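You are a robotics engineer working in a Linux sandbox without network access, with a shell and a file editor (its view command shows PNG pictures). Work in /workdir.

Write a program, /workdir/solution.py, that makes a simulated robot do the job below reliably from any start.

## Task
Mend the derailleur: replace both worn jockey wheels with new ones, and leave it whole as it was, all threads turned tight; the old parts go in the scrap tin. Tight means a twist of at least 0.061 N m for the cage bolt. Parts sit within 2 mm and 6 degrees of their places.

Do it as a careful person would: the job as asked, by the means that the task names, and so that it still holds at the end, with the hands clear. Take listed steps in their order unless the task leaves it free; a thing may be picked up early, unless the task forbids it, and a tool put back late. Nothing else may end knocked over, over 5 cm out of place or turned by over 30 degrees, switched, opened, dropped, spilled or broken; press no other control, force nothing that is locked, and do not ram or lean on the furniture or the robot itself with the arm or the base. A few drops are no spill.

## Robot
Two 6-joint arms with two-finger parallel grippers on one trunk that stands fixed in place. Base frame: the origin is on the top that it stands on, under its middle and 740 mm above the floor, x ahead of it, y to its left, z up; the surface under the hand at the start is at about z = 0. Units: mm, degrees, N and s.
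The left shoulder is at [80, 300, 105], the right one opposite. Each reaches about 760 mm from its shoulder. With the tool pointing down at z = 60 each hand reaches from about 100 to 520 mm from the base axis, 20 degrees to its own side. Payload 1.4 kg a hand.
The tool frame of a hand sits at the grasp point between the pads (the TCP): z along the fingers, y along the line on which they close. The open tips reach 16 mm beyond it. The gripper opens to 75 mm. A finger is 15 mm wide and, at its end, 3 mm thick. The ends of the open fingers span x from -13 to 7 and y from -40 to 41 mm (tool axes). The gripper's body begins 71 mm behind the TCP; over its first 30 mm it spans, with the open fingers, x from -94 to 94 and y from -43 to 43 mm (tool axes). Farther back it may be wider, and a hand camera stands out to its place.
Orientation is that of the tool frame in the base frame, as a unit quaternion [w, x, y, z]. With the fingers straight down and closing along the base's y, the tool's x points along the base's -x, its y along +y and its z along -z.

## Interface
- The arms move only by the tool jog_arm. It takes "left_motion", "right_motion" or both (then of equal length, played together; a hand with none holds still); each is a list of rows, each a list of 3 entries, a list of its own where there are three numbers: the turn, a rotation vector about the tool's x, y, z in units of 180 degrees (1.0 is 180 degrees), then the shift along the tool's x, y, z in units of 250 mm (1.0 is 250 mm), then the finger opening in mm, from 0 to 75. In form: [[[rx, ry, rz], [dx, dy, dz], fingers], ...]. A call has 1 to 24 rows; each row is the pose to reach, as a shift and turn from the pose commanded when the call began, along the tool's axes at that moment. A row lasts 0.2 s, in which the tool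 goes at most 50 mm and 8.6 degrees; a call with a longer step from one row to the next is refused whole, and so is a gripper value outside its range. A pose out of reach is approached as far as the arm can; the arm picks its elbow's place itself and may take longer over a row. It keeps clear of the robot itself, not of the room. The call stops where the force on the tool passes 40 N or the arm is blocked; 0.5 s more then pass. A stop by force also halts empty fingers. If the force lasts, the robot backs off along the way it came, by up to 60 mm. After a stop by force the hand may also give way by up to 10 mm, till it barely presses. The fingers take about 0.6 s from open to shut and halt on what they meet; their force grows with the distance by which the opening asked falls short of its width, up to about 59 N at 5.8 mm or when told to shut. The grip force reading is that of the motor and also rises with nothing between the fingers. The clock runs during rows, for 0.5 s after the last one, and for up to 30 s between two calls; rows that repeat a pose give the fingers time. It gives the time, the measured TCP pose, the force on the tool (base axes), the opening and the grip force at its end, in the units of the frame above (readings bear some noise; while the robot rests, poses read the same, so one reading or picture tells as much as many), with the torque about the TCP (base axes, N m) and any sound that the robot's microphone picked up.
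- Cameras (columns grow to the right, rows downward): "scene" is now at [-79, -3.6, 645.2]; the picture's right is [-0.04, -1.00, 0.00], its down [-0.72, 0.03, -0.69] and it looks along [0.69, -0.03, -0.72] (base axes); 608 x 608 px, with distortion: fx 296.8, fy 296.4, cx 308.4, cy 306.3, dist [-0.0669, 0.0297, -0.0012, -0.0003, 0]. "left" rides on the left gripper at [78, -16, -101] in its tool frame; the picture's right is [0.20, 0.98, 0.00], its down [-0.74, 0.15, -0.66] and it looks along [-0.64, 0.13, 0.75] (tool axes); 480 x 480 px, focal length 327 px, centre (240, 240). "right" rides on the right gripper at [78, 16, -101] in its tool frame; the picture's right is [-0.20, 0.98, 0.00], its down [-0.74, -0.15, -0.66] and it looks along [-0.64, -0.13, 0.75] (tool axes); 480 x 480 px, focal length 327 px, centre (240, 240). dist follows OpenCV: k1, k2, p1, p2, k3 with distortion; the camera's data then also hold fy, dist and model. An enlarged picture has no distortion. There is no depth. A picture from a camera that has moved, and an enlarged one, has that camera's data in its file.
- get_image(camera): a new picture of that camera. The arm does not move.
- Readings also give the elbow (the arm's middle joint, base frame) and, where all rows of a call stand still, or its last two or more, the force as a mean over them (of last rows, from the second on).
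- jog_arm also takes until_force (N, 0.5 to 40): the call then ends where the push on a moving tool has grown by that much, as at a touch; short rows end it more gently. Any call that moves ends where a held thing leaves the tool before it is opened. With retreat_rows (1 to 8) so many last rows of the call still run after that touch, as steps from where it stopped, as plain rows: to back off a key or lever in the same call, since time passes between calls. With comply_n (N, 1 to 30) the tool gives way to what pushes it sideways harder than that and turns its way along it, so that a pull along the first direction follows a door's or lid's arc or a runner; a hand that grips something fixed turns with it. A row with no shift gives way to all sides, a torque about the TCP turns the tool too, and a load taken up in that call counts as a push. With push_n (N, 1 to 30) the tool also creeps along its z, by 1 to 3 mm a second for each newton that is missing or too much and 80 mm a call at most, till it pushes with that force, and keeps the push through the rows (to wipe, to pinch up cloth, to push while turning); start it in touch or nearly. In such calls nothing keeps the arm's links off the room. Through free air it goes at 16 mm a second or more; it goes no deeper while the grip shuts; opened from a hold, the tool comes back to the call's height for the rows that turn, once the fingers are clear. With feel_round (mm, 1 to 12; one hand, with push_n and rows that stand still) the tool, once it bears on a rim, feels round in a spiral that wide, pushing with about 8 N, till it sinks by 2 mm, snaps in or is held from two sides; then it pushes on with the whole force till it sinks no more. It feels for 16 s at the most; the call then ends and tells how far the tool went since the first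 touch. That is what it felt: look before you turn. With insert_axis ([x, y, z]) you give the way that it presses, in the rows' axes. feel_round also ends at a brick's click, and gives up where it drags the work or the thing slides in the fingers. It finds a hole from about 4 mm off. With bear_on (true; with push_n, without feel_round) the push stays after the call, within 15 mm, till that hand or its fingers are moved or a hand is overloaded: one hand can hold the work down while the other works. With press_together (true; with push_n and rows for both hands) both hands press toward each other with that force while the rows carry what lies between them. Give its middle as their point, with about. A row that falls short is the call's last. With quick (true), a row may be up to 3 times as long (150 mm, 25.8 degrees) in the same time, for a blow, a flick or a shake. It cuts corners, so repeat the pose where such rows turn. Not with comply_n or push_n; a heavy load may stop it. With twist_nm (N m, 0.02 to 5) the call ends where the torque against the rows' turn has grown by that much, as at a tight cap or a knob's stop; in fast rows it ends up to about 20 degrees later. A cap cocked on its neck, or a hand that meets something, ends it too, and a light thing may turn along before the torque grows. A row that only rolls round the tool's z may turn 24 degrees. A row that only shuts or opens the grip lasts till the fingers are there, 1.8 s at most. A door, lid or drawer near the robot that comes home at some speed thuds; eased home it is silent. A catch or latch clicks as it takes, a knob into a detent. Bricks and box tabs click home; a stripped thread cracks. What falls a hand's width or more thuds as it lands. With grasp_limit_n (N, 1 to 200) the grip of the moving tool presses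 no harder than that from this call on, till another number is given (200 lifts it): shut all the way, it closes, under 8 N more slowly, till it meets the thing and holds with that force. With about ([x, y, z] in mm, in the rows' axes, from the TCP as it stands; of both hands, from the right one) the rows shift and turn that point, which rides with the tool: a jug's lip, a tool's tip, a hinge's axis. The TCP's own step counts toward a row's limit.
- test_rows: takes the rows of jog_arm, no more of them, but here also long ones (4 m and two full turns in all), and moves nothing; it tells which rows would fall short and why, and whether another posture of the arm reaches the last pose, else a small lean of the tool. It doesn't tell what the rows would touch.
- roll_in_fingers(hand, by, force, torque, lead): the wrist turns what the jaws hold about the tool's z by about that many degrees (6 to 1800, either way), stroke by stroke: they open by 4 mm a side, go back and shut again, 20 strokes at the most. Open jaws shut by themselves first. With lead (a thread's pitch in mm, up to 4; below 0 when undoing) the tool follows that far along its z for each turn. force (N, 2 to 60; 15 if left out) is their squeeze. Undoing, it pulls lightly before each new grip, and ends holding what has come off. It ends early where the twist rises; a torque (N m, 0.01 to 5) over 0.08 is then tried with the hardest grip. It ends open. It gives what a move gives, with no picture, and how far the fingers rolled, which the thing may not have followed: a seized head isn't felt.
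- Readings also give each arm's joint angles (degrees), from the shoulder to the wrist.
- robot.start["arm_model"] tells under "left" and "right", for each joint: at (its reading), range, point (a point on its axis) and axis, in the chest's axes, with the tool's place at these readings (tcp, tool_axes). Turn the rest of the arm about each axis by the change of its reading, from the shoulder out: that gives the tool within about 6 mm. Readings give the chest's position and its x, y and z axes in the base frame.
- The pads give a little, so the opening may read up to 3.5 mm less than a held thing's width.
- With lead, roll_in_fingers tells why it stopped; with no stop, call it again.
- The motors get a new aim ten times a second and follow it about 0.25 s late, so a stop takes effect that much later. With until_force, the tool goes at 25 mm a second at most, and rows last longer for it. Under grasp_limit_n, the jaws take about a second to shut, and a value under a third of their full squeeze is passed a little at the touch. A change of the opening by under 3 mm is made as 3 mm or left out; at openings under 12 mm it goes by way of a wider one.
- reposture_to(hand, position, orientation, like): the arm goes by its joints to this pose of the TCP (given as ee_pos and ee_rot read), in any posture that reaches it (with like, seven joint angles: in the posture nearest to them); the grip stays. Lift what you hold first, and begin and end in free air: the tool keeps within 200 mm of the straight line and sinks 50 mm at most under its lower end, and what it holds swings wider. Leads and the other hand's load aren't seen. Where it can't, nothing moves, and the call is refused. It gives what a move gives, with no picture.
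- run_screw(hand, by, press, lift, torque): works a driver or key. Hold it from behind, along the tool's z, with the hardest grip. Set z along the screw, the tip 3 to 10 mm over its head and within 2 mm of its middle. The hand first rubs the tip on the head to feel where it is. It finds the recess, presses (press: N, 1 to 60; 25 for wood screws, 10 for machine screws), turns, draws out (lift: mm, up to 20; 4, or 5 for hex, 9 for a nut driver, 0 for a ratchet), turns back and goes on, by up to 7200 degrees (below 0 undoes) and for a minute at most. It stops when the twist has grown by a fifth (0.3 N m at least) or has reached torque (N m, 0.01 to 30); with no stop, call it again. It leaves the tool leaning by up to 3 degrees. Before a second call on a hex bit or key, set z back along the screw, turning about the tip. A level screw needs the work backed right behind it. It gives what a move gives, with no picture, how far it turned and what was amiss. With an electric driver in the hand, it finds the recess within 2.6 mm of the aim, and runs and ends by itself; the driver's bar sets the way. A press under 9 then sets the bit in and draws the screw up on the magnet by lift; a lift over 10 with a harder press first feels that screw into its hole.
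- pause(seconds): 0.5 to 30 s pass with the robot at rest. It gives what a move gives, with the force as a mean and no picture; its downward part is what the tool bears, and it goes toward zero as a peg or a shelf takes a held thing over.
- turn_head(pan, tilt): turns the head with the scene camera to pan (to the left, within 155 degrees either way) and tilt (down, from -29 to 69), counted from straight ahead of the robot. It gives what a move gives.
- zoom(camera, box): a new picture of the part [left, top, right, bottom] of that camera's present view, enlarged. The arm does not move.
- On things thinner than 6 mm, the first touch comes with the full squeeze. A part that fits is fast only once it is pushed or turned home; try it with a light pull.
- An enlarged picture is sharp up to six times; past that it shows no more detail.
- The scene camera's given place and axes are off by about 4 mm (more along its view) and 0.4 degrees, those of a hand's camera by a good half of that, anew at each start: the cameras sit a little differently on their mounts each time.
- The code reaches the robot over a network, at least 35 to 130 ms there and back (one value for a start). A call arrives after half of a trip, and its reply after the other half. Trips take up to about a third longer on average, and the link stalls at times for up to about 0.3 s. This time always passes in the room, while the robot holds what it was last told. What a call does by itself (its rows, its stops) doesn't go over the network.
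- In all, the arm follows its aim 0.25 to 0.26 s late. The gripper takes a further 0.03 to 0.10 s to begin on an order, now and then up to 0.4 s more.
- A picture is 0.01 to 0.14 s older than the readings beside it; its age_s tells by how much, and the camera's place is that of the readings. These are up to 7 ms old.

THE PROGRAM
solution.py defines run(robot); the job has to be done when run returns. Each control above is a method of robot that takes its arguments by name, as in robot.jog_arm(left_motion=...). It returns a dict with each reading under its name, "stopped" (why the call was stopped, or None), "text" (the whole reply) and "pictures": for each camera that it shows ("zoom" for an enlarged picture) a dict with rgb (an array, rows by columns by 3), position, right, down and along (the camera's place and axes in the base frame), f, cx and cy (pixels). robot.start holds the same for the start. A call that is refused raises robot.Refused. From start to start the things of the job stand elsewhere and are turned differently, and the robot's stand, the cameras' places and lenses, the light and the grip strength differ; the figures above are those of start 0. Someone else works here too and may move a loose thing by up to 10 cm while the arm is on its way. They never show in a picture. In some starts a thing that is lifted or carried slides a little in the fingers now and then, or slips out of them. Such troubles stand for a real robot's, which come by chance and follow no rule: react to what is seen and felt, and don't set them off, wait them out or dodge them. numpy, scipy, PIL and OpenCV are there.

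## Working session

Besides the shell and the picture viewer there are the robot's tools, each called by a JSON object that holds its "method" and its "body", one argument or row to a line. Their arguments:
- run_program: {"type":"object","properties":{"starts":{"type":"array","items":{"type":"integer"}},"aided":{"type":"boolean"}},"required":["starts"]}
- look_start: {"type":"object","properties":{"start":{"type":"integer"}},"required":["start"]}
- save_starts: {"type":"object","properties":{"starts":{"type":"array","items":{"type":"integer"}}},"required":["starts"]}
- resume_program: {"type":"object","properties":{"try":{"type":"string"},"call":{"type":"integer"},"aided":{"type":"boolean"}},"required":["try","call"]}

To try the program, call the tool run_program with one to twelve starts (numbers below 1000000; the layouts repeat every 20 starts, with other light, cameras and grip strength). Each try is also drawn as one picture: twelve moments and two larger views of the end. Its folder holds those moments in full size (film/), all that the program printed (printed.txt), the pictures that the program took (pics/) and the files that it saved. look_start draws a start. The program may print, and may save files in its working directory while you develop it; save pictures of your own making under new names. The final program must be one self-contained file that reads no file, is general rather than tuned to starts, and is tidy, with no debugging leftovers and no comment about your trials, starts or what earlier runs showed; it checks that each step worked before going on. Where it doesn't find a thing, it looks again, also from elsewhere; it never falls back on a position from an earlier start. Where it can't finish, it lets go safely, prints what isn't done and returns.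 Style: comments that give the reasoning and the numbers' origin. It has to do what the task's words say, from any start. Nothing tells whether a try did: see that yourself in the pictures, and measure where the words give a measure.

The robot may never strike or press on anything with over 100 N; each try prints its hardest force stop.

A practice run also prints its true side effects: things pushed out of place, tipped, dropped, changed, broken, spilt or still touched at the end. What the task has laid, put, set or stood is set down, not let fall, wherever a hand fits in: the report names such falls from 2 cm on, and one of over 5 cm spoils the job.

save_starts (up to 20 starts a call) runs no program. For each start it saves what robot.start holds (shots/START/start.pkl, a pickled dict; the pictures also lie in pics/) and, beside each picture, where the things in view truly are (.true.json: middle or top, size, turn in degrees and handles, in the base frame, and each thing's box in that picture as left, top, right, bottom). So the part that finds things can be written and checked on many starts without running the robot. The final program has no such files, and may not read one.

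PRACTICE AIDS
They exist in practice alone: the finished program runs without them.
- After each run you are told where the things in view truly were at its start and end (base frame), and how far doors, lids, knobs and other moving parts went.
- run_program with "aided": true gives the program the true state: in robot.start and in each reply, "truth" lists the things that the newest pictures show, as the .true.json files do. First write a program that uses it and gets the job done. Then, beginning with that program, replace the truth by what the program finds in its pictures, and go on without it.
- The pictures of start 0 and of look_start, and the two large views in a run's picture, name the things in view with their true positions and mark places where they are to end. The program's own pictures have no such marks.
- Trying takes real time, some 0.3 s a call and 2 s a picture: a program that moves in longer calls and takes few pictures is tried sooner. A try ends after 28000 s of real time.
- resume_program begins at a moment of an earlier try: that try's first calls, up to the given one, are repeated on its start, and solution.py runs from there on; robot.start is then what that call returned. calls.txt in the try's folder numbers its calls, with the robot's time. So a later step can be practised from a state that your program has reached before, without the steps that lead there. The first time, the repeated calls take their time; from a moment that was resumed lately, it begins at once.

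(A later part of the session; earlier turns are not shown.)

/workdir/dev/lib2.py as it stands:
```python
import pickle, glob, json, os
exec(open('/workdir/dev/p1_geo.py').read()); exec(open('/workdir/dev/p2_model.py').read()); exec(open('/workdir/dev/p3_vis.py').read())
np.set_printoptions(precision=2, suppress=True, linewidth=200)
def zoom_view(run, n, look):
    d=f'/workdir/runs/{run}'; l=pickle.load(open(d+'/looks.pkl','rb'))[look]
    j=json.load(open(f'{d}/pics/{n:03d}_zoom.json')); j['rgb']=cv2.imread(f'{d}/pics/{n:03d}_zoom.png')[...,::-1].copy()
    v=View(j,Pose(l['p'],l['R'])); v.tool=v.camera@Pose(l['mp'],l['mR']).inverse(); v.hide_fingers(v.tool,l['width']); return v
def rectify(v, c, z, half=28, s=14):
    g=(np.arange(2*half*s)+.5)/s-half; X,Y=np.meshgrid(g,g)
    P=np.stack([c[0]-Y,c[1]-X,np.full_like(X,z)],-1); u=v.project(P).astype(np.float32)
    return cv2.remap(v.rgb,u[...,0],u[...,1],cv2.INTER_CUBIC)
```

```bash
cd /workdir/dev; cat p4_hand.py
```

```text
# ----------------------------------------------------------------------------------------------
# Moving.
# ----------------------------------------------------------------------------------------------
class Trouble(Exception):
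    """A step that could not be done."""


class Lost(Trouble):
    """A part is not where it should be."""

    def __init__(self, part, how):
        super().__init__("the %s %s" % (part.name, how))
        self.part = part


CLEAR_Z = 76.0  # over the loosened bolts, which at 68 mm are the highest things but the driver


def camera_of(picture):
    axes = np.array([picture["right"], picture["down"], picture["along"]]).T
    return Pose(picture["position"], turn(turn_of(axes)))


def tips_at(place, z, yaw):
    """The tool's pose with the fingertips over a place, at a height, pointing straight down."""
    return Pose((place[0], place[1], z + TIP_Z), pointing_down(yaw))


class Hand:
    """One arm, steered by where its camera shows it to be rather than by where it reads."""

    # Degrees by which each link trails its motor (play in the gears) and, with sliding friction
    # added, its command.  Both lie against the way that the joint last went.
    PLAY = vec(0.14, 0.02, 0.01, 0.04, 0.03, 0.06)
    TRAIL = vec(0.28, 0.5, 0.42, 0.3, 0.28, 0.28)

    def __init__(self, robot, side, bench):
        self.robot, self.side, self.bench = robot, side, bench
        self.arm = Arm(robot.start, side)
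        self.mount = nominal_mount(side)
        self.q, self.heading = self.arm.at.copy(), np.zeros(6)
        self.read(robot.start)
        self.opening, self.mat_ratio = 75.0, None
        self.load, self.grip = None, None  # the part in the fingers, and its pose in the tool frame
        # The commanded pose is never read out; it is followed by adding up the rows, from the
        # first reading on.  sag is command minus reading, in degrees, with no friction acting.
        self.command, self.sag = self.reading, np.zeros(6)
        # Kalman state: true minus read joint angles (degrees), the error of the board's pose as
        # this arm's foot has it, and the error of the tool's pose on the wrist.
        self.state = np.zeros(18)
        self.spread = block_diag(np.diag(vec(2, 2, 3, 4, 2, 3) ** 2), np.eye(6), spread_of(0.4, 0.2))
        self.seen_at = None

    # -- where the hand is ----------------------------------------------------------------------
    def forget_board(self):
        """The board's pose is new from the head's camera, and only as good as that."""
        self.state[6:12], self.spread[6:12], self.spread[:, 6:12], self.seen_at = 0, 0, 0, None
        self.spread[6:12, 6:12] = spread_of((10, 10, 1.5), 0.8)

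    def read(self, reply):
        w, x, y, z = reply[self.side + "_ee_rot"]
        self.q = np.array(reply[self.side + "_joint angles"])[Arm.JOINTS]
        self.take_reading(Pose(reply[self.side + "_ee_pos"], Rotation.from_quat([x, y, z, w]).as_matrix()))
        self.width = reply[self.side + "_width"]
        self.force = np.array(reply[self.side + "_contact_force"])
        self.reply = reply

    def take_reading(self, pose):
        """The pose reads finer than the joint angles do, so they are worked back from it."""
        self.reading = pose
        self.q = self.joints_at(pose, self.q) - self.PLAY * self.heading

    def joints_at(self, pose, seed):
        q = self.arm.inverse(pose, seed)
        return seed if q is None else q

    def command_q(self):
        return self.joints_at(self.command, self.q)

    def pose_at(self, q, state):
        board, wrist = self.bench.board.stepped(state[6:12]), Pose().stepped(state[12:])
        return board.inverse() @ self.arm.forward(q + state[:6])[0] @ wrist

    @property
    def pose(self):
        """The tool's true pose in the board frame."""
        return self.pose_at(self.q, self.state)

    @property
    def point(self):
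        """The point that is steered, in the tool frame: the load's origin, else between the fingertips."""
        return self.grip.p if self.load else vec(0, 0, TIP_Z)

    @property
    def place(self):
        return self.pose(self.point)

    def at(self, place, yaw):
        """The tool's pose that has the steered point at a place, and the load level."""
        axes = pointing_down(yaw)
        if self.load:
            axes = turn(np.cross(axes @ self.grip.R[:, 2], (0, 0, 1))) @ axes
        return Pose(place - axes @ self.point, axes)

    def joints_for(self, pose, seed=None):
        """The readings at which the tool truly has a pose; None where the arm cannot take it.

        Far out and high up the wrist's pitch runs out.  The tool then leans about the steered point.
        """
        board, wrist = self.bench.board.stepped(self.state[6:12]), Pose().stepped(self.state[12:])
        goal, q = board @ pose @ wrist.inverse(), (self.q if seed is None else seed) + self.state[:6]
        for _ in range(8):
            q = self.arm.inverse(goal, q)
            if q is None:
                return None
            command = q - self.state[:6] + np.maximum(self.sag + self.TRAIL, 0.0)
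            beyond = command[PITCH] - (self.arm.range[PITCH, 1] - 1.0)
            if beyond < 0.02:
                return q - self.state[:6] if self.arm.margin(q - self.state[:6] + self.sag) > 0.7 else None
            axes = turn(-np.radians(beyond) * self.arm.forward(q)[1][3:, PITCH]) @ goal.R
            goal = Pose(goal(self.point) - axes @ self.point, axes)
        return None

    def lean(self, pose):
        """Degrees by which the tool must lean to be at a pose; 90 where it cannot be there."""
        q = self.joints_for(pose, self.arm.aimed_at(self.bench.board @ pose))
        return 90.0 if q is None else np.degrees(norm(pose.step_to(self.pose_at(q, self.state))[3:]))

    def picture(self, box_=None):
        if box_ is None:
            picture = self.robot.get_image(camera=self.side)["pictures"][self.side]
        else:
            picture = self.robot.zoom(camera=self.side, box=box_)["pictures"]["zoom"]
        # The arm creeps on after a call; the picture's data hold the newest reading.
        self.take_reading(camera_of(picture) @ nominal_mount(self.side).inverse())
        return picture

    def view_of(self, picture):
        view = View(picture, self.pose @ self.mount, self.mat_ratio)
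        view.hide_fingers(self.pose, self.width)
        return view

    def zoom(self, point, half=20.0):
        """An enlarged view of what lies within half mm of a point."""
        local = (self.pose @ self.mount).inverse()(point)
        reach = float(np.clip(half * HAND_F / local[2], 40, 240))  # six times is as sharp as it gets
        u, v = np.clip(240 + HAND_F * local[:2] / local[2], reach, 480 - reach)
        return self.view_of(self.picture([round(edge) for edge in (u - reach, v - reach, u + reach, v + reach)]))

    def look(self):
        """Takes a picture, finds the hand's pose over the board in it and learns from that."""
        view = self.view_of(self.picture())
        # Which way the play lies is not sure, and the arm bends otherwise as it goes along.
        moved = np.abs(self.q - self.seen_at).max() if self.seen_at is not None else 0.0
        self.spread[:6, :6] += np.diag((0.5 * self.PLAY + 0.04 + 0.001 * min(moved, 60)) ** 2)
        guess = view.camera
        slopes = np.array([guess.step_to(self.pose_at(self.q, self.state + 1e-4 * unit) @ self.mount) / 1e-4
                           for unit in np.eye(len(self.state))]).T
        spread = slopes @ self.spread @ slopes.T
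        solids, others = self.bench.landmarks()
        for lost in ([True] if self.seen_at is None else [False, True]):
            view.camera = guess
            fit = find_camera(view, solids, others, spread * (4 if lost else 1), lost)
            change = guess.step_to(fit.pose)
            # A fit more than about seven spreads from the guess has caught on the wrong edges.
            if fit.agreeing >= 60 and fit.share > 0.55 and change @ np.linalg.solve(spread, change) < (200 if lost else 50):
                self.state += self.spread @ slopes.T @ np.linalg.solve(spread, change)
                self.spread = np.linalg.inv(np.linalg.inv(self.spread) + slopes.T @ fit.information @ slopes)
                self.seen_at, self.mat_ratio = self.q.copy(), view.mat_ratio
                note_look(self, view, fit, guess, change @ np.linalg.solve(spread, change))  # DEV
                return view
        note_look(self, view, fit, guess, -change @ np.linalg.solve(spread, change))  # DEV
        return None

    # -- moving it ------------------------------------------------------------------------------
    def send(self, commands, opening=None, **options):
        """Plays commanded poses as rows; the reason for a stop, if there was one."""
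        self.opening = self.opening if opening is None else float(opening)
        for first in range(0, len(commands), 24):
            batch, back = commands[first:first + 24], self.command.inverse()
            rows = [[list(turn_of(row.R) / np.pi), list(row.p / 250), self.opening] for row in (back @ c for c in batch)]
            reply = self.robot.jog_arm(**{self.side + "_motion": rows}, **options)
            note_send(self, batch, options, reply)  # DEV
            self.read(reply)
            self.command = batch[-1]
            stopped = reply["stopped"] or ("out of reach" if "out of reach" in reply["text"] else None)
            if stopped:
                self.forget_command()
            if self.load and self.width < self.load.kind.width / 2:
                raise self.loses("slipped out of the fingers")
            if stopped:
                return stopped
        return None

    def loses(self, how):
        part, self.load = self.load, None
        part.pose = self.pose @ self.grip
        return Lost(part, how)

    def forget_command(self):
        """After a stop or a built-in move, the command is taken to lie where the arm rests."""
        self.command = self.arm.forward(self.q + self.sag)[0]

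    def follow(self, poses, opening=None, idle=0.03, urge=0.0, **options):
        """Takes the tool through true poses, one to a row, each joint led by its friction."""
        q, last, commands = self.q, self.command, []
        lead, heading = self.command_q() - self.q, self.heading
        for pose in poses:
            goal = self.joints_for(pose, q)
            if goal is None:
                raise Trouble("the %s hand cannot reach %s" % (self.side, np.round(pose.p)))
            # A joint that has next to nothing to do keeps its command, so that it stays put.
            going = np.abs(goal - q) > idle
            heading = np.where(going, np.sign(goal - q), heading)
            lead = np.where(going, self.sag + (self.TRAIL + urge) * heading, lead)
            q = np.where(going, goal, q)
            command = self.arm.forward(q + lead)[0]
            step = last.step_to(command)
            parts = int(max(norm(step[:3]) / 48, np.degrees(norm(step[3:])) / 8.4)) + 1
            commands += [last.stepped(step * (k + 1) / parts) for k in range(parts)]
            last = command
        self.heading = heading
        return self.send(commands + [last], opening, **options)

    def line(self, goal, speed=150.0, start=None):
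        """Poses on the straight way to a goal, at a speed in mm/s; a row lasts 0.2 s."""
        start = start or self.pose
        step = start.step_to(goal)
        count = int(max(norm(step[:3]) / (0.2 * speed), np.degrees(norm(step[3:])) / 7)) + 1
        return [start.stepped(step * (k + 1) / count) for k in range(count)]

    def glide(self, poses, opening=None, **options):
        """A move through free air; how far the joints that slid fall short tells their sag."""
        before = self.q
        stopped = self.follow(poses, opening, **options)
        if not stopped:
            short = self.joints_for(poses[-1]) - self.q
            self.sag += np.where(np.abs(self.q - before) > 0.2, np.clip(0.5 * short, -0.6, 0.6), 0.0)
        return stopped

    def move(self, goal, speed=150.0, opening=None, **options):
        return self.glide(self.line(goal, speed), opening, **options)

    def settle(self, goal, across=0.8, height=1.0, tries=8):
        """Nudges the hand till the steered point is that near its goal.

        A joint sticks, then jumps, and lands some 0.15 degrees at random; so only the joints
        that are off are sent again, and those that stuck are urged on a little harder.
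        """
        urge = np.zeros(6)
        for _ in range(tries):
            note_settle(self, goal)  # DEV
            miss, before = self.place - goal(self.point), self.q
            if norm(miss[:2]) < across and abs(miss[2]) < height:
                return True
            off = np.abs(self.joints_for(goal) - before)
            idle = min(0.2, 0.6 * off[:5].max())
            self.glide([goal], idle=idle, urge=urge)
            urge = np.where((off > idle) & (np.abs(self.q - before) < 0.4 * off), urge + 0.1, 0.0)
        return False

    def fingers(self, opening, **options):
        return self.send([self.command] * 2, opening, **options)

    def route(self, corners, goal):
        """Poses along level stretches through corners to a goal, the wrist's roll changing evenly."""
        start = self.pose
        corners = np.array([start.p, *corners, goal.p])
        lengths = np.r_[0, np.cumsum(np.linalg.norm(np.diff(corners, axis=0), axis=1) + 1e-6)]
        # The roll is counted from the arm's bearing, so it never goes the way round past its stop.
        first, last = (wrap(pose.yaw - self.bearing(pose.p)) for pose in (start, goal))
        poses, count = [], int(max(lengths[-1] / 25, abs(last - first) / 6)) + 1
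        for share in np.arange(1, count + 1) / count:
            place = vec(*[np.interp(share * lengths[-1], lengths, column) for column in corners.T])
            level = about_z(self.bearing(place) + first + share * (last - first))
            poses.append(Pose(place, level @ about_z(-goal.yaw) @ goal.R))
        return poses

    def bearing(self, place):
        return self.arm.bearing(self.bench.board(place)) - self.bench.board.yaw

    def room(self, poses, opening, solids):
        """How near the hand comes to the solids at these poses."""
        outline = hand_outline(opening)
        points = np.vstack([pose(outline) for pose in poses])
        return min(solid.clearance(points) for solid in solids)

    def travel(self, goal, opening=None):
        """Up over all that lies on the board, across and round the driver, and down to a goal."""
        here = self.pose
        height = CLEAR_Z + max(TIP_Z, self.point[2] + (4 if self.load and self.load.kind is not BOLT else 0))
        if norm(here.p[:2] - goal.p[:2]) < 8 and abs(wrap(here.yaw - goal.yaw)) < 10:
            stopped = self.move(goal, 60, opening)
        else:
            stopped = here.p[2] < height - 3 and self.move(here.shifted(z=height - here.p[2]), 80)
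            start, above = self.pose.p, goal.shifted(z=max(0.0, height - goal.p[2]))
            z = max(start[2], above.p[2])
            ways = [[], [(start[0], above.p[1], z)], [(above.p[0], start[1], z)], [(-70, start[1], z), (-70, above.p[1], z)]]
            # The shortest way with 20 mm to spare, or else the one with most.
            poses = max((self.route(way, above) for way in ways),
                        key=lambda poses: (min(20.0, self.room(poses, 75, DRIVER + BEHIND)), -len(poses)))
            stopped = stopped or self.glide(poses, opening)
            if not stopped and above.p[2] > goal.p[2]:
                stopped = self.move(goal, 70)
        if stopped:
            raise Trouble("the %s hand was stopped on its way (%s)" % (self.side, stopped))
```

```bash
cd /workdir/dev; cat p5_bench.py; cat devhooks.py; cat e14.py
```

```text
# ----------------------------------------------------------------------------------------------
# What stands where.
# ----------------------------------------------------------------------------------------------
def level(place, z, yaw=0.0):
    return Pose((place[0], place[1], z), about_z(yaw))


# Heights of the parts' origins when they are home.
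WHEEL_Z, PLATE_Z, BOLT_Z = 50.0, 58.0, 50.0


class Bench:
    """The board's pose in the base frame, and all that is on it in the board frame."""

    def __init__(self, robot):
        self.robot, self.board, self.tin = robot, None, None
        self.posts = [post.copy() for post in POSTS]
        ends = ("right", "left")
        self.bolts = [Part(end + " cage bolt", BOLT, level(post, BOLT_Z)) for end, post in zip(ends, POSTS)]
        self.worn = [Part(end + " worn wheel", WORN, level(post, WHEEL_Z)) for end, post in zip(ends, POSTS)]
        self.new = [Part(end + " new wheel", NEW, level(peg, PEG_TOP + 4)) for end, peg in zip(ends, PEGS)]
        self.plate = Part("cage plate", PLATE, level(np.mean(POSTS, 0), PLATE_Z))
        self.parts = [*self.bolts, *self.worn, *self.new, self.plate]
        self.hands = [Hand(robot, side, self) for side in ("right", "left")]

    def hulls(self, but=()):
        """Stand-ins for the loose parts, wherever they lie or are held."""
        held = {hand.load: hand.pose @ hand.grip for hand in self.hands if hand.load}
        return [solid for part in self.parts if part not in but for solid in placed(part.kind.hull, held.get(part, part.pose))]

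    def landmarks(self):
        """The solids that a camera finds itself by, and those that may hide them."""
        return FIXTURES + DERAILLEUR, DRIVER + self.hulls() + (placed(TIN_HULL, self.tin) if self.tin else [])

    def obstacles(self, but=()):
        return FIXTURES[1:] + DERAILLEUR + DRIVER + BEHIND + placed(TIN_WALLS, self.tin) + self.hulls(but)

    def scene_view(self):
        """The head's view of the board, with the camera in the board frame; None if it is not seen."""
        whole = self.robot.zoom(camera="scene", box=[0, 0, 608, 608])["pictures"]["zoom"]
        view = View(whole, camera_of(whole))
        fit = find_board(view)
        note_fit("board", view, fit)  # DEV
        if fit.agreeing < 200 or fit.share < 0.5:
            return None
        # The board lies flat; the fit's height and tilt are the camera's errors.
        board = level(view.on_level(view.project(fit.pose.p), 0.0)[0], 0.0, fit.pose.yaw)
        if self.board is None or norm(board.p - self.board.p) > 8 or abs(wrap(board.yaw - self.board.yaw)) > 2:
            self.board = board
            for hand in self.hands:
                hand.forget_board()
        view.camera = fit.pose.inverse() @ view.camera
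        return view

    def survey(self):
        """Finds the board, turning the head if it must."""
        view = self.scene_view()
        for pan, tilt in ((0, 50), (30, 50), (-30, 50), (0, 35), (0, 65)):
            if view is None:
                self.robot.turn_head(pan=pan, tilt=tilt)
                view = self.scene_view()
        if view is None:
            raise Trouble("the job board is not to be seen")
        return view

    def see_tin(self, view):
        fit = find_tin(view, FIXTURES[1:] + DERAILLEUR + DRIVER + self.hulls())
        note_fit("tin", view, fit)  # DEV
        if fit.agreeing >= 40 and fit.share > 0.55:
            self.tin = level(fit.pose.p, MAT_Z, fit.pose.yaw)
            return True
        return False

# ---- development hooks ----
import pickle, time as _time
np.set_printoptions(precision=2, suppress=True, linewidth=200)
LOOKS = []
VERBOSE = 0
def say(*a):
    with open('dev.txt', 'a') as f: print(*a, file=f)
def draw(view, fits, name):
    im = cv2.resize(view.rgb, None, fx=2, fy=2, interpolation=cv2.INTER_CUBIC)
    for fit in fits:
        if hasattr(fit, 'pixels'):
            for u, g in zip(fit.pixels, fit.agree):
                cv2.circle(im, tuple(int(v) for v in np.round((u * 2 + .5) * 16)), 22, (0, 255, 0) if g else (255, 0, 255), -1, cv2.LINE_AA, 4)
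    cv2.imwrite(name, im[..., ::-1], [cv2.IMWRITE_JPEG_QUALITY, 90])
def note_look(hand, view, fit, guess, chi):
    n = len(LOOKS); tip = hand.mount.inverse()(vec(0, 0, TIP_Z))
    LOOKS.append(dict(side=hand.side, f=view.f, centre=view.centre, p=view.camera.p, R=view.camera.R, mp=hand.mount.p, mR=hand.mount.R, width=hand.width, q=hand.q, t=hand.reply['time'], info=fit.information, n=fit.agreeing, share=fit.share, heading=hand.heading.copy(), bp=hand.bench.board.p, bR=hand.bench.board.R))
    if VERBOSE > 0 or chi < 0 or chi > 20: say('  look', n, hand.side, 't', hand.reply['time'], 'fit', fit.agreeing, round(fit.share, 2), 'tip', fit.pose(tip), 'surprise', fit.pose(tip) - guess(tip), 'yaw %.1f tilt %.1f' % (hand.pose.yaw, hand.pose.tilt), 'chi %.0f' % chi)
    draw(view, [fit], 'look%03d.jpg' % n)
def note_settle(hand, goal):
    if VERBOSE > 1: say('    settle', hand.place - goal(hand.point), 'qerr', hand.joints_for(goal) - hand.q, 'sag', hand.sag)
def show(hand, tag=''):
    r = hand.reply
    say(tag, hand.side[0], 't', r['time'], 'tip', hand.pose(vec(0, 0, TIP_Z)), 'yaw %.1f tilt %.1f' % (hand.pose.yaw, hand.pose.tilt), 'w', hand.width, 'grip', r[hand.side + '_gripper_force'], 'F', hand.force, 'T', r[hand.side + '_wrist_torque'], r['stopped'] or '', extra(r))
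def extra(r):
    return ' | '.join(l for l in r['text'].split('\n') if not l.startswith(('left_', 'right_', 'time', 'chest', 'head', 'left joints', 'right joints')))
def truth(robot, *names, cam='scene', box=None):
    r = robot.get_image(camera=cam) if box is None else robot.zoom(camera=cam, box=box)
    for o in r.get('truth', []):
        if 'centre' in o and any(n in o['name'] for n in names): say('   truth', o['name'], o['centre'], o['yaw'], o['tilt'])
SENDS = []
def note_send(hand, batch, options, reply):
    CALLS[1] = reply['time']; q0 = hand.q.copy(); c0 = hand.command_q(); cs = []; c = c0
    for b in batch: c = hand.joints_at(b, c); cs.append(c)
    hand.read(reply)
    SENDS.append(dict(side=hand.side, q0=q0, c0=c0, cs=np.array(cs), q1=hand.q.copy(), t=reply['time'], opt=options, w=hand.width, F=hand.force, T=reply[hand.side + '_wrist_torque'], stopped=reply['stopped']))
def save():
    pickle.dump(SENDS, open('sends.pkl', 'wb'))
    pickle.dump(LOOKS, open('looks.pkl', 'wb'))

CALLS = [0, 0]
class Counted:
    def __init__(self, robot): self._r = robot; self.start = robot.start; self.Refused = robot.Refused
    def __getattr__(self, name):
        f = getattr(self._r, name)
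        def g(**k):
            r = f(**k); CALLS[0] += 1
            if 'truth' in r: self.truth = r['truth']
            return r
        return g
def checkpoint(name, robot, obj):
    class P(pickle.Pickler):
        def persistent_id(self, o):
            if o is robot: return 'robot'
            if isinstance(o, type) and globals().get(o.__name__) is o and o.__module__ == Pose.__module__: return o.__name__
            for k in ('NEW', 'WORN', 'PLATE', 'BOLT'):
                if o is globals()[k]: return k
    with open('ck_%s.pkl' % name, 'wb') as f: P(f).dump((CALLS[0], obj))
    say('CHECKPOINT', name, 'call', CALLS[0])
def restore(path, robot):
    class U(pickle.Unpickler):
        def persistent_load(self, i): return robot if i == 'robot' else globals()[i]
    CALLS[0], obj = U(open(path, 'rb')).load()
    return obj
FITS = []
def note_fit(name, view, fit, guess=None):
    n = len(FITS)
    FITS.append(dict(name=name, rgb=cv2.imencode('.png', view.rgb)[1], f=view.f, centre=view.centre, cp=view.camera.p, cR=view.camera.R, hidden=np.packbits(view.hidden), ratio=view.mat_ratio, p=fit.pose.p, R=fit.pose.R, gp=guess and guess.p, gR=guess and guess.R))
    d = guess.step_to(fit.pose) if guess else np.zeros(6)
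    say('  fit', n, name, fit.agreeing, round(fit.share, 2), fit.pose.p, 'yaw %.1f tilt %.1f' % (fit.pose.yaw, fit.pose.tilt), 'moved', d[:3], np.degrees(d[3:]))
    draw(view, [fit], 'fit%03d.jpg' % n)
def check(job, hand, part):
    r = job.robot.get_image(camera=hand.side); b = job.bench.board.p
    key = {id(NEW): 'red', id(WORN): 'worn', id(PLATE): 'plate', id(BOLT): 'bolt'}[id(part.kind)]
    say('DONE', part.name, part.pose.p, 't', hand.reply['time'], 'calls', CALLS[0], [(o['centre'], o['yaw'], o['tilt']) for o in r.get('truth', []) if 'centre' in o and key in o['name']])
_save0 = save
def save():
    _save0(); pickle.dump(FITS, open('fits.pkl', 'wb'))
def run(robot):
    robot = Counted(robot)
    try:
        job = restore('/workdir/runs/017_start0/ck_bolts.pkl', robot); B = job.bench
        job.carry(B.plate, lambda: [Seat(level(RAILS, RAIL_TOP + 3))])
        for i in (0, 1): job.carry(B.worn[i], lambda: job.tin_seats(i))
        checkpoint('bare', robot, job)
        for i in (0, 1): job.carry(B.new[i], lambda: [Seat(level(B.posts[i], WHEEL_Z), 10)], [i])
        checkpoint('wheels', robot, job)
        job.carry(B.plate, job.plate_seat, [0, 1])
        checkpoint('plated', robot, job)
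    finally: save()
```

```bash
cd /workdir/dev; cat p6_job.py
```

```text
# ----------------------------------------------------------------------------------------------
# The job.
# ----------------------------------------------------------------------------------------------
def up(z):
    return vec(0, 0, z)


@dataclass
class Seat:
    """Where a part is to go; rise is how much higher it stands when it lands beside its hole or pin."""
    pose: Pose
    rise: float = 0.0


class Job:
    def __init__(self, robot):
        self.robot, self.bench, self.working = robot, Bench(robot), None
        self.hands = self.bench.hands

    # -- getting ready --------------------------------------------------------------------------
    def prepare(self):
        for hand in self.hands:
            fit = find_mount(self.robot.start["pictures"][hand.side], hand.side, hand.width)
            say("mount", hand.side, fit.agreeing, round(fit.share, 2), fit.pose.p - hand.mount.p)  # DEV
            hand.mount = fit.pose
        self.bench.survey()
        for hand in self.hands:
            self.park(hand)
        self.find_tin()
        for hand in reversed(self.hands):
            self.use(hand)

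    def park(self, hand):
        """Beside the board's end, out of the other arm's way and of the head's view."""
        place = vec(220, 340 if hand.side == "left" else -340, 140)
        hand.travel(self.bench.board.inverse() @ Pose(place, pointing_down(0)))

    def use(self, hand):
        """Only one hand is over the board at a time; it first learns how its readings err there."""
        if self.working not in (None, hand):
            self.park(self.working)
        self.working = hand
        if hand.seen_at is None:
            seen, side = 0, 1 if hand.side == "left" else -1
            for x, y, roll in ((-70, 70, 0), (-50, 40, 50), (-90, 110, -30), (-40, 120, 0), (-90, 0, 30)):
                place = vec(x, side * y, 100)
                hand.travel(hand.at(place, hand.bearing(place) - side * roll))
                seen += hand.look() is not None
                if seen == 2:
                    return
            raise Trouble("the %s hand's camera does not find the board" % hand.side)

    def look(self, hand):
        """A look that must succeed: where it fails, the hand rises a little and looks again."""
        for _ in range(3):
            view = hand.look()
            if view:
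                return view
            hand.move(hand.pose.shifted(z=12), 60)
        raise Trouble("the %s hand lost sight of the board" % hand.side)

    def find_tin(self):
        if not self.bench.see_tin(self.bench.survey()):
            raise Trouble("the scrap tin is not to be seen")

    # -- choosing a hand and its heading --------------------------------------------------------
    def approach(self, hand, part, pose, lift=6.0):
        """The best heading for a hand at a part's pose, and its cost; over 4 will not do."""
        kind, bearing, obstacles = part.kind, hand.bearing(pose.p), self.bench.obstacles(but=[part])
        if kind is PLATE:
            yaws = [yaw for yaw in (pose.yaw - 90, pose.yaw + 90) if abs(wrap(yaw - bearing)) < 112]
        else:
            yaws = bearing + np.arange(-100, 101, 10)
        best = (np.inf, None)
        for yaw in yaws:
            tool = tips_at(pose.p, pose.p[2] + kind.tips, yaw)
            room = hand.room([tool], kind.opening, obstacles)
            cost = hand.lean(tool.shifted(z=lift)) + 0.2 * max(0, 5 - room) + 2 * max(0, -room) + abs(wrap(yaw - bearing)) / 150
            best = min(best, (cost, wrap(yaw)))
        return best

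    def choose(self, part, seats):
        """The cheapest way of taking a part to one of some seats: cost, hand, seat and two headings."""
        ways = []
        for hand in self.hands:
            cost, yaw = self.approach(hand, part, part.pose)
            for seat in seats:
                cost_there, yaw_there = self.approach(hand, part, seat.pose, seat.rise + 2)
                ways.append((cost + cost_there + 0.5 * (hand is not self.working), hand, seat, yaw, yaw_there))
        way = min(ways, key=lambda way: way[0])
        say("choose", part.name, [round(w[0], 1) for w in ways], way[1].side, way[2].pose.p, way[3:])  # DEV
        return way

    def sweep(self, hand, place):
        """The widest range of headings, up to half a turn, over which a hand stands upright on a bolt."""
        yaws, best, run = hand.bearing(np.r_[place, 0]) + np.arange(-110, 111, 10), [0], []
        for yaw in yaws:
            run = run + [yaw] if hand.lean(tips_at(place, PLATE_Z + 8, yaw)) < 2.5 else []
            best = max(best, run, key=len)
        middle, half = (best[0] + best[-1]) / 2, min(90.0, max(0.0, (best[-1] - best[0]) / 2 - 5))
        return middle - half, middle + half

    # -- seeing parts ---------------------------------------------------------------------------
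    def see(self, hand, part, shift=2.0, wide=None):
        """Finds a lying part again, near where it was and at the same height."""
        kind = part.kind
        view = hand.zoom(part.pose.p, kind.radius + 8)
        fit = find_part(view, kind.shape, part.pose, spread_of((shift, shift, 0.5), (0.7, 0.7, 4)), (), kind.turns, wide)
        note_fit(part.name, view, fit, part.pose)  # DEV
        if fit.share < 0.4:
            raise Lost(part, "is not where it was")
        part.pose = fit.pose

    def see_load(self, hand):
        """Finds how the load sits in the fingers now: it can slide and swing between the pads."""
        part, tool = hand.load, hand.pose
        view = hand.zoom(hand.place + up(part.kind.top / 2), part.kind.radius + 8)
        tool = hand.pose
        axes = block_diag(tool.R, tool.R)
        spread = {id(NEW): spread_of((2, 0.6, 0.7), (0.7, 3, 4)), id(PLATE): spread_of((2, 0.3, 0.7), (0.5, 2, 0.5)),
                  id(BOLT): spread_of((1, 0.15, 0.4), (0.3, 1.5, 0.01))}[id(part.kind)]
        fit = find_part(view, part.kind.shape, tool @ hand.grip, axes @ spread @ axes.T)
        note_fit("held " + part.name, view, fit, tool @ hand.grip)  # DEV
        if fit.share > 0.4:
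            hand.grip = tool.inverse() @ fit.pose

    def see_post(self, hand, index):
        guess = level(self.bench.posts[index], POST_TOP)
        view = hand.zoom(guess.p, 14)
        fit = find_part(view, POST, guess, spread_of((1.5, 1.5, 0.01), 0.01), wide=3)
        note_fit("post %d" % index, view, fit, guess)  # DEV
        if fit.share < 0.5:
            raise Trouble("a post of the cage is not bare")
        self.bench.posts[index] = fit.pose.p[:2]

    # -- taking and putting ---------------------------------------------------------------------
    def take(self, hand, part, yaw):
        kind = part.kind

        def over(rise):
            place = part.pose.p + up(max(kind.tips, MAT_Z - part.pose.p[2]) + rise)
            return hand.at(place, yaw + wrap(part.pose.yaw + 90 - yaw, 180) if kind is PLATE else yaw)

        clear = kind.top - kind.tips + 2
        hand.travel(over(clear + 6), kind.opening)
        self.look(hand)
        if kind in (NEW, PLATE):
            self.see(hand, part, 4, wide=9)
        hand.settle(over(clear), 1.0, 2.0, 4)
        hand.move(over(0), 25)
        hand.settle(over(0), 1.3, 0.8, 4)
        self.shut(hand, part)
        self.hold(hand, part)
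        hand.move(hand.pose.shifted(z=13), 20)

    def shut(self, hand, part):
        hand.fingers(0, grasp_limit_n=part.kind.squeeze)
        if abs(hand.width - part.kind.width) > 2:
            show(hand, "bad width")  # DEV
            hand.fingers(part.kind.opening)
            raise Lost(part, "is not between the fingers")

    def hold(self, hand, part):
        """Notes how a part sits in the shut fingers, while it still lies at a known height."""
        hand.look()
        if part.kind in (NEW, PLATE):
            self.see(hand, part, wide=2)
        hand.load, hand.grip = part, hand.pose.inverse() @ part.pose
        if part.kind is BOLT:
            hand.grip.p[1] = 0.0
        show(hand, "holds %s %s" % (part.name, hand.grip.p))  # DEV

    def heading(self, hand, seat, yaw):
        """The heading near yaw at which the load lies as its seat does."""
        if hand.load.kind is not PLATE:
            return yaw
        return yaw + wrap(seat.pose.yaw - (hand.at(seat.pose.p, yaw) @ hand.grip).yaw, 180)

    def insert(self, hand, seat, yaw):
        """Lowers the load onto its pin or into its hole.

        The arm lands only to within a millimetre, about the play that there is; so the load is set
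        on the rim lightly, rubbed round the aim, and lifted for a new try if it has not sunk in.
        """
        def over(shift, rise):
            return hand.at(seat.pose.p + np.r_[shift, seat.rise + rise], self.heading(hand, seat, yaw))

        def sunk():
            return seat.pose.p[2] + seat.rise - hand.place[2]

        enough = min(3.5, 0.55 * seat.rise)
        for attempt, aim in enumerate([vec(0, 0), vec(0, 0), *ring(0, 0, 0.7, 3), *ring(0, 0, 1.3, 5)]):
            self.look(hand)
            self.see_load(hand)
            hand.move(over(aim, 2.5), 30)
            hand.settle(over(aim, 2.5), 0.5, 1.3, 6)
            press = enough + 1.5
            hand.follow(hand.line(over(aim, -press), 10))
            push, log = np.zeros(2), []
            for _ in range(4):
                miss = hand.place[:2] - seat.pose.p[:2] - aim
                log.append("(%.1f %.1f sunk %.1f F%.0f)" % (*miss, sunk(), hand.force[2]))  # DEV
                if sunk() > enough:
                    break
                push = 0.6 * push - miss / max(norm(miss), 0.3)
                hand.follow([over(aim + push, -press)])
            if sunk() > 0.6 * enough:
                hand.follow(hand.line(over(hand.place[:2] - seat.pose.p[:2], -seat.rise - 1.5), 12))
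                hand.look()
                log.append("home %.1f %s" % (sunk(), hand.place - seat.pose.p))  # DEV
                if sunk() > seat.rise - min(2.5, 0.45 * seat.rise):
                    say("  IN", hand.load.name, attempt, *log)  # DEV
                    return
            say("  out", hand.load.name, attempt, *log)  # DEV
            hand.move(over(aim, 14 if hand.load.kind is BOLT else 6), 25)
        raise Trouble("the %s does not go into its place" % hand.load.name)

    def put(self, hand, seat, yaw):
        part = hand.load
        hand.travel(hand.at(seat.pose.p + up(seat.rise + (14 if part.kind is BOLT else 6)), self.heading(hand, seat, yaw)))
        if seat.rise:
            self.insert(hand, seat, yaw)
        else:
            hand.look()
            hand.settle(hand.at(seat.pose.p + up(4), self.heading(hand, seat, yaw)), 1.5, 2, 3)
            hand.move(hand.at(seat.pose.p - up(1), self.heading(hand, seat, yaw)), 20)
        self.release(hand, seat.pose.p[2])

    def release(self, hand, z):
        part, pose = hand.load, hand.pose @ hand.grip
        hand.load, part.pose = None, level(pose.p, z, pose.yaw)
        hand.fingers(part.kind.width + 11)
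        hand.move(hand.pose.shifted(z=part.kind.top - part.kind.tips + 8), 40)

    def carry(self, part, seats, posts=()):
        cost, hand, seat, yaw, yaw_there = self.choose(part, seats())
        self.use(hand)
        if posts:
            hand.travel(hand.at(seat.pose.p + up(POST_TOP + 14 - seat.pose.p[2]), yaw_there), 62)
            self.look(hand)
            for index in posts:
                self.see_post(hand, index)
            seat = seats()[0]
        self.take(hand, part, yaw)
        self.put(hand, seat, yaw_there)
        check(self, hand, part)  # DEV

    # -- the bolts ------------------------------------------------------------------------------
    def arc(self, place, heights, yaws):
        count = int(abs(yaws[1] - yaws[0]) / 7.5) + 1
        return [tips_at(place, z, yaw) for z, yaw in np.linspace((heights[0], yaws[0]), (heights[1], yaws[1]), count + 1)[1:]]

    def regrip(self, hand, bolt, z, yaw, look):
        """Opens, turns back to a heading just over the head, and takes the bolt again."""
        place = bolt.pose.p
        hand.fingers(BOLT.opening)
        now = yaw + wrap(hand.pose.yaw - hand.bearing(place)) - wrap(yaw - hand.bearing(place))
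        poses = self.arc(place, (z + 4, z + 4), (now, yaw))
        hand.glide([pose.shifted(z=-min(3, max(0, k + 7 - len(poses)) / 2)) for k, pose in enumerate(poses)])
        if look:
            self.look(hand)
        hand.settle(tips_at(place, z, yaw), 1.5, 1.0, 5)
        self.shut(hand, bolt)

    def bolt_hand(self, index):
        """The hand that turns a bolt in the fewest strokes, of those that reach its hole in the holder."""
        ways = []
        for hand in self.hands:
            low, high = self.sweep(hand, self.bench.posts[index])
            cost, yaw = self.approach(hand, self.bench.bolts[index], level(HOLES[index], HOLDER_TOP - 8), 10)
            ways.append((cost - (high - low) / 40 + 0.5 * (hand is not self.working), hand, low, high, yaw))
        say("bolt hand", [(w[1].side, np.array([w[0], *w[2:]])) for w in ways])  # DEV
        return min(ways, key=lambda way: way[0])[1:]

    def unscrew(self, index):
        bolt = self.bench.bolts[index]
        hand, low, high, yaw = self.bolt_hand(index)
        self.use(hand)
        hand.travel(tips_at(bolt.pose.p, PLATE_Z + 12, low), BOLT.opening)
        turned = 0.0
        while turned < 2300:
            heights = [PLATE_Z + 1.6 + min(4.0, 0.8 * angle / 360) for angle in (turned, turned + high - low)]
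            self.regrip(hand, bolt, heights[0], low, turned < 2 * (high - low))
            hand.follow(self.arc(bolt.pose.p, heights, (low, high)))
            if turned < 2 * (high - low):
                hand.look()
            turned += high - low
        bolt.pose = level(bolt.pose.p, POST_TOP - 1.1)
        self.hold(hand, bolt)
        hand.move(hand.pose.shifted(z=10), 20)
        self.put(hand, Seat(level(HOLES[index], HOLDER_TOP - 8), 8), yaw)
        check(self, hand, bolt)  # DEV

    # -- the steps ------------------------------------------------------------------------------
    def tin_seats(self, index):
        return [Seat(level(self.bench.tin(vec(25.5 * (2 * index - 1), 0, 0)), MAT_Z + TIN_FLOOR + 4))]

    def plate_seat(self):
        a, b = self.bench.posts
        return [Seat(level((a + b) / 2, PLATE_Z, np.degrees(np.arctan2(a[0] - b[0], b[1] - a[1]))), 2.0)]
```

View /workdir/start0/pics/000_scene.png

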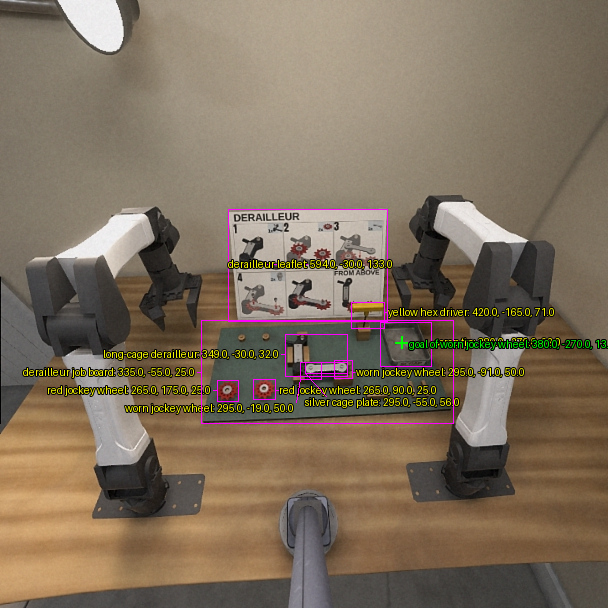

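```bash
cd /workdir; ls runs; ls runs/018_start0 | head -80; cat runs/018_start0/dev.txt | head -60; cat runs/017_start0/dev.txt | head -80
```

```text
001_start0
003_start0
004_start0
005_start0
006_start1
006_start2
006_start3
006_start4
007_start0
008_start0
009_start1
009_start13
009_start6
010_start0
010_start6
011_start0
012_start0
013_start0
014_start0
015_start0
016_start0
017_start0
018_start0
019_start0
020_start0
021_start0
022_start0
022_start1
022_start2
calls.txt
ck_bare.pkl
dev.txt
film
film.png
fit000.jpg
fit001.jpg
fit002.jpg
fit003.jpg
fits.pkl
look000.jpg
look001.jpg
look002.jpg
look003.jpg
look004.jpg
look005.jpg
look006.jpg
look007.jpg
look008.jpg
look009.jpg
look010.jpg
looks.pkl
pics
printed.txt
sends.pkl
solution.py
choose cage plate [np.float64(1.2), np.float64(91.2)] right [ -84. -215.   24.] (90.0, 90.0)
  fit 0 cage plate 154 0.74 [-43.98   0.05  58.55] yaw -6.4 tilt 0.6 moved [-3.98  0.05  0.55] [-0.3  -0.56 -6.37]
  fit 1 cage plate 88 0.79 [-44.44   0.02  59.17] yaw -5.5 tilt 1.1 moved [-0.46 -0.03  0.61] [-0.01 -0.54  0.83]
holds cage plate [ 1.64  0.13 10.09] r t 521.7 tip [-44.14   1.67  54.26] yaw 84.0 tilt 0.4 w 14.8 grip 37.8 F [-1.3 -2.7 -0.2] T [0.01, -0.05, -0.02]  
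DONE cage plate [ -85.37 -215.81   24.  ] t 533.8 calls 272 [([250.0, -272.0, 22.0], -91.0, 0)]
choose right worn wheel [np.float64(0.1), np.float64(91.4)] right [  23.74 -213.     17.  ] (np.float64(52.42781599495396), np.float64(5.053708950310664))
holds right worn wheel [ 0.03 -0.16 11.62] r t 544.8 tip [-40.1  -35.9   46.62] yaw 52.6 tilt 0.4 w 46.4 grip 35.1 F [3.2 2.  2.5] T [-0.03, 0.09, 0.01]  
  look 5 right t 552.0 fit 27 0.96 tip [  20.61 -214.5    16.23] surprise [ 0.26 -1.62 -1.63] yaw 4.9 tilt 1.2 chi -11
DONE right worn wheel [  22.86 -213.02   17.  ] t 559.4 calls 292 [([295.0, -19.0, 50.0], -87.0, 0), ([357.0, -268.0, 17.0], -134.0, 0)]
choose left worn wheel [np.float64(0.0), np.float64(91.0)] right [  74.73 -211.75   17.  ] (np.float64(51.10366234664116), np.float64(4.502854260879758))
holds left worn wheel [ 0.32  0.04 14.24] r t 577.9 tip [-39.77  36.23  49.24] yaw 51.0 tilt 0.4 w 46.4 grip 35.1 F [0.7 0.5 1. ] T [0.01, -0.02, -0.03]  
  look 8 right t 586.8 fit 31 0.94 tip [  73.86 -213.22   21.74] surprise [-0.19 -1.77 -0.65] yaw 4.5 tilt 0.2 chi -3
DONE left worn wheel [  74.18 -210.61   17.  ] t 592.1 calls 317 [([408.0, -266.0, 17.0], -133.0, 0), ([357.0, -268.0, 17.0], -134.0, 0)]
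CHECKPOINT bare call 317
choose right new wheel [np.float64(0.2), np.float64(1.0)] right [-40. -36.  50.] (np.float64(63.479972180225474), np.float64(52.42781599495396))
  fit 2 post 0 87 0.99 [-40.53 -36.88  56.  ] yaw -0.0 tilt 0.0 moved [-0.53 -0.88 -0.  ] [ 0. -0. -0.]
  fit 3 right new wheel 188 0.82 [-70.21 144.67  26.19] yaw -8.3 tilt 0.4 moved [-0.21 -0.33  1.19] [ 0.32 -0.2  -8.27]
bad width r t 613.5 tip [-71.31 144.61  27.09] yaw 63.4 tilt 0.3 w 19.9 grip 34.7 F [-0.3 -0.8 -0.8] T [0.03, -0.03, 0.02]  
mount right 79 0.86 [0.6  3.08 0.7 ]
mount left 77 0.84 [ 1.73  1.46 -1.8 ]
  fit 0 board 604 0.76 [323.22 -61.69  -3.92] yaw 0.1 tilt 0.6 moved [0. 0. 0.] [0. 0. 0.]
  fit 1 board 613 0.77 [323.42 -61.64  -4.32] yaw 0.1 tilt 0.6 moved [0. 0. 0.] [0. 0. 0.]
  fit 2 tin 100 0.95 [  49.23 -212.38    9.02] yaw 1.4 tilt 0.0 moved [0. 0. 0.] [0. 0. 0.]
board [320.8  -61.34   0.  ] 0.07914565200075288 tin [  49.23 -212.38    9.  ] 1.4114379024119867
bolt hand [('right', array([ -3.82, -47.57, 132.43,  33.3 ])), ('left', array([  90.13, -166.01, -126.01,  -91.38]))]
holds right cage bolt [-0.63  0.   25.05] r t 239.0 tip [-39.44 -36.43  64.95] yaw 132.3 tilt 0.4 w 6.6 grip 49.1 F [-0.9 -0.1  0.9] T [0.04, -0.01, -0.02]  
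  fit 3 held right cage bolt 22 0.88 [ -94.75 -130.19   34.83] yaw -99.2 tilt 3.2 moved [ 0.27 -0.05  0.03] [ 1.8  -2.74  0.03]
  IN right cage bolt 0 (0.3 0.6 sunk 3.9 F1) home 8.3 [ 0.52  0.44 -0.29]
DONE right cage bolt [ -94.48 -128.56   19.  ] t 255.3 calls 118 [([295.0, -19.0, 57.0], -90.0, 0), ([240.0, -183.0, 26.0], -6.0, 0)]
bolt hand [('right', array([ -3.82, -38.9 , 141.1 ,  39.54])), ('left', array([  -2.65, -145.92,   34.08,   29.67]))]
holds left cage bolt [ 0.66  0.   25.87] r t 474.2 tip [-40.97  35.64  65.77] yaw 140.9 tilt 1.0 w 6.6 grip 50.4 F [ 0.6  1.7 -0.7] T [-0.02, -0.05, -0.03]  
  fit 4 held left cage bolt 18 0.58 [ -95.84 -100.92   34.65] yaw -101.4 tilt 0.9 moved [0.27 0.1  0.19] [-0.8   1.   -0.02]
  out left cage bolt 0 (0.1 -1.2 sunk 2.0 F3) (0.0 -1.0 sunk 2.1 F2) (0.2 -1.1 sunk 2.2 F4) (0.0 -1.0 sunk 2.1 F4) home 2.2 [-0.04 -1.29  5.83]
  fit 5 held left cage bolt 26 0.93 [ -95.8  -103.27   26.39] yaw -101.3 tilt 2.0 moved [0.58 0.08 0.21] [ 1.82 -2.13  0.05]
  IN left cage bolt 1 (0.4 0.4 sunk 3.3 F0) (0.0 0.3 sunk 3.7 F1) home 8.2 [ 0.62  0.84 -0.24]
DONE left cage bolt [ -94.38 -100.16   19.  ] t 507.1 calls 247 [([239.0, -155.0, 26.0], 10.0, 0), ([240.0, -183.0, 26.0], -6.0, 0)]
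CHECKPOINT bolts call 247
choose cage plate [np.float64(1.2), np.float64(91.2)] right [ -84. -215.   24.] (90.0, 90.0)
  fit 6 cage plate 79 0.38 [-39.85  -0.47  58.06] yaw 0.4 tilt 0.6 moved [ 0.15 -0.47  0.06] [ 0.54 -0.15  0.38]
```

```bash
cd /workdir/dev; cat e15.py; cat t16.py; cat lib3.py; cat ../runs/022_start0/calls.txt | head -20; cat ../runs/018_start0/printed.txt | tail -20
```

```text
def run(robot):
    robot = Counted(robot); D = []
    try:
        job = Job(robot); B = job.bench; B.survey(); H = job.hands[0]; job.park(H); rng = np.random.default_rng(0)
        H.PLAY = np.zeros(6)
        for P, yaw, z in (((-100, 60), 55, 70), ((-100, -66), 51, 70)):
            H.travel(tips_at(P, z, yaw)); q0 = H.q.copy()
            for k in range(60):
                q = H.q.copy(); c0 = H.command_q(); d = rng.uniform(-1, 1, 6) * rng.choice([.3, 1.2]) + 0.3 * (q0 - q); c = q + d + H.TRAIL * np.sign(d)
                mode = k % 3
                qs = [c, c] if mode == 0 else list(np.linspace(q + H.TRAIL * np.sign(d), c, 5)) + [c] if mode == 1 else [c, c, c, c, q + d, q + d]
                H.send([H.arm.forward(x)[0] for x in qs]); D.append((mode, q, c0, d, c, H.q.copy()))
    finally: pickle.dump(D, open('D.pkl', 'wb'))
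import pickle,numpy as np,glob
np.set_printoptions(precision=2,suppress=True,linewidth=200)
for f in sorted(glob.glob('/workdir/runs/022_*/D.pkl')):
    D=pickle.load(open(f,'rb')); M=np.array([d[0] for d in D]); q,c0,d,c,q1=(np.array([x[k] for x in D]) for k in range(1,6))
    print(f)
    for m in range(3):
        for lo,hi in((0,.3),(.3,2)):
            row=[]
            for j in range(6):
                ok=(M==m)&(np.abs(d[:,j])>lo)&(np.abs(d[:,j])<=hi); e=(q1-q-d)[ok,j]; s=np.sign(d[ok,j])
                row.append('%5.2f %5.2f ±%.2f'%(e.mean(),(e*s).mean(),(e*s-(e*s).mean()).std()))
            print(m,hi,' | '.join(row))
exec(open('/workdir/dev/lib2.py').read())
exec(open('/workdir/dev/p4_hand.py').read())
def shot(s):
    st=pickle.load(open(f'/workdir/shots/{s}/start.pkl','rb')); p=dict(st['pictures']['scene']); j=json.load(open(f'/workdir/shots/{s}/pics/000_scene.json'))
    K=np.array([[p['f'],0,p['cx']-.5],[0,j.get('fy',p['f']),p['cy']-.5],[0,0,1]]); K2=K.copy(); K2[1,1]=p['f']
    p['rgb']=cv2.undistort(p['rgb'],K,np.array(j['dist']),None,K2)
    T=json.load(open(f'/workdir/shots/{s}/pics/000_scene.true.json'))['things']
    return p,T
1 0.1 s zoom
2 3.1 s jog_arm
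3 6.8 s jog_arm
4 7.8 s jog_arm
5 8.8 s jog_arm
6 10.6 s jog_arm
7 12.4 s jog_arm
8 13.4 s jog_arm
9 15.2 s jog_arm
10 16.9 s jog_arm
11 17.9 s jog_arm
12 19.7 s jog_arm
13 21.5 s jog_arm
14 22.5 s jog_arm
15 24.3 s jog_arm
16 26.1 s jog_arm
17 27.1 s jog_arm
18 29.0 s jog_arm
19 30.8 s jog_arm
20 31.8 s jog_arm
Traceback (most recent call last):
  File "solution.py", line 1417, in run
    for i in (0, 1): job.carry(B.new[i], lambda: [Seat(level(B.posts[i], WHEEL_Z), 10)], [i])
                     ~~~~~~~~~^^^^^^^^^^^^^^^^^^^^^^^^^^^^^^^^^^^^^^^^^^^^^^^^^^^^^^^^^^^^^^^
  File "solution.py", line 1274, in carry
    self.take(hand, part, yaw)
    ~~~~~~~~~^^^^^^^^^^^^^^^^^
  File "solution.py", line 1182, in take
    self.shut(hand, part)
    ~~~~~~~~~^^^^^^^^^^^^
  File "solution.py", line 1191, in shut
    raise Lost(part, "is not between the fingers")
<run_path>.Lost: the right new wheel is not between the fingers
```

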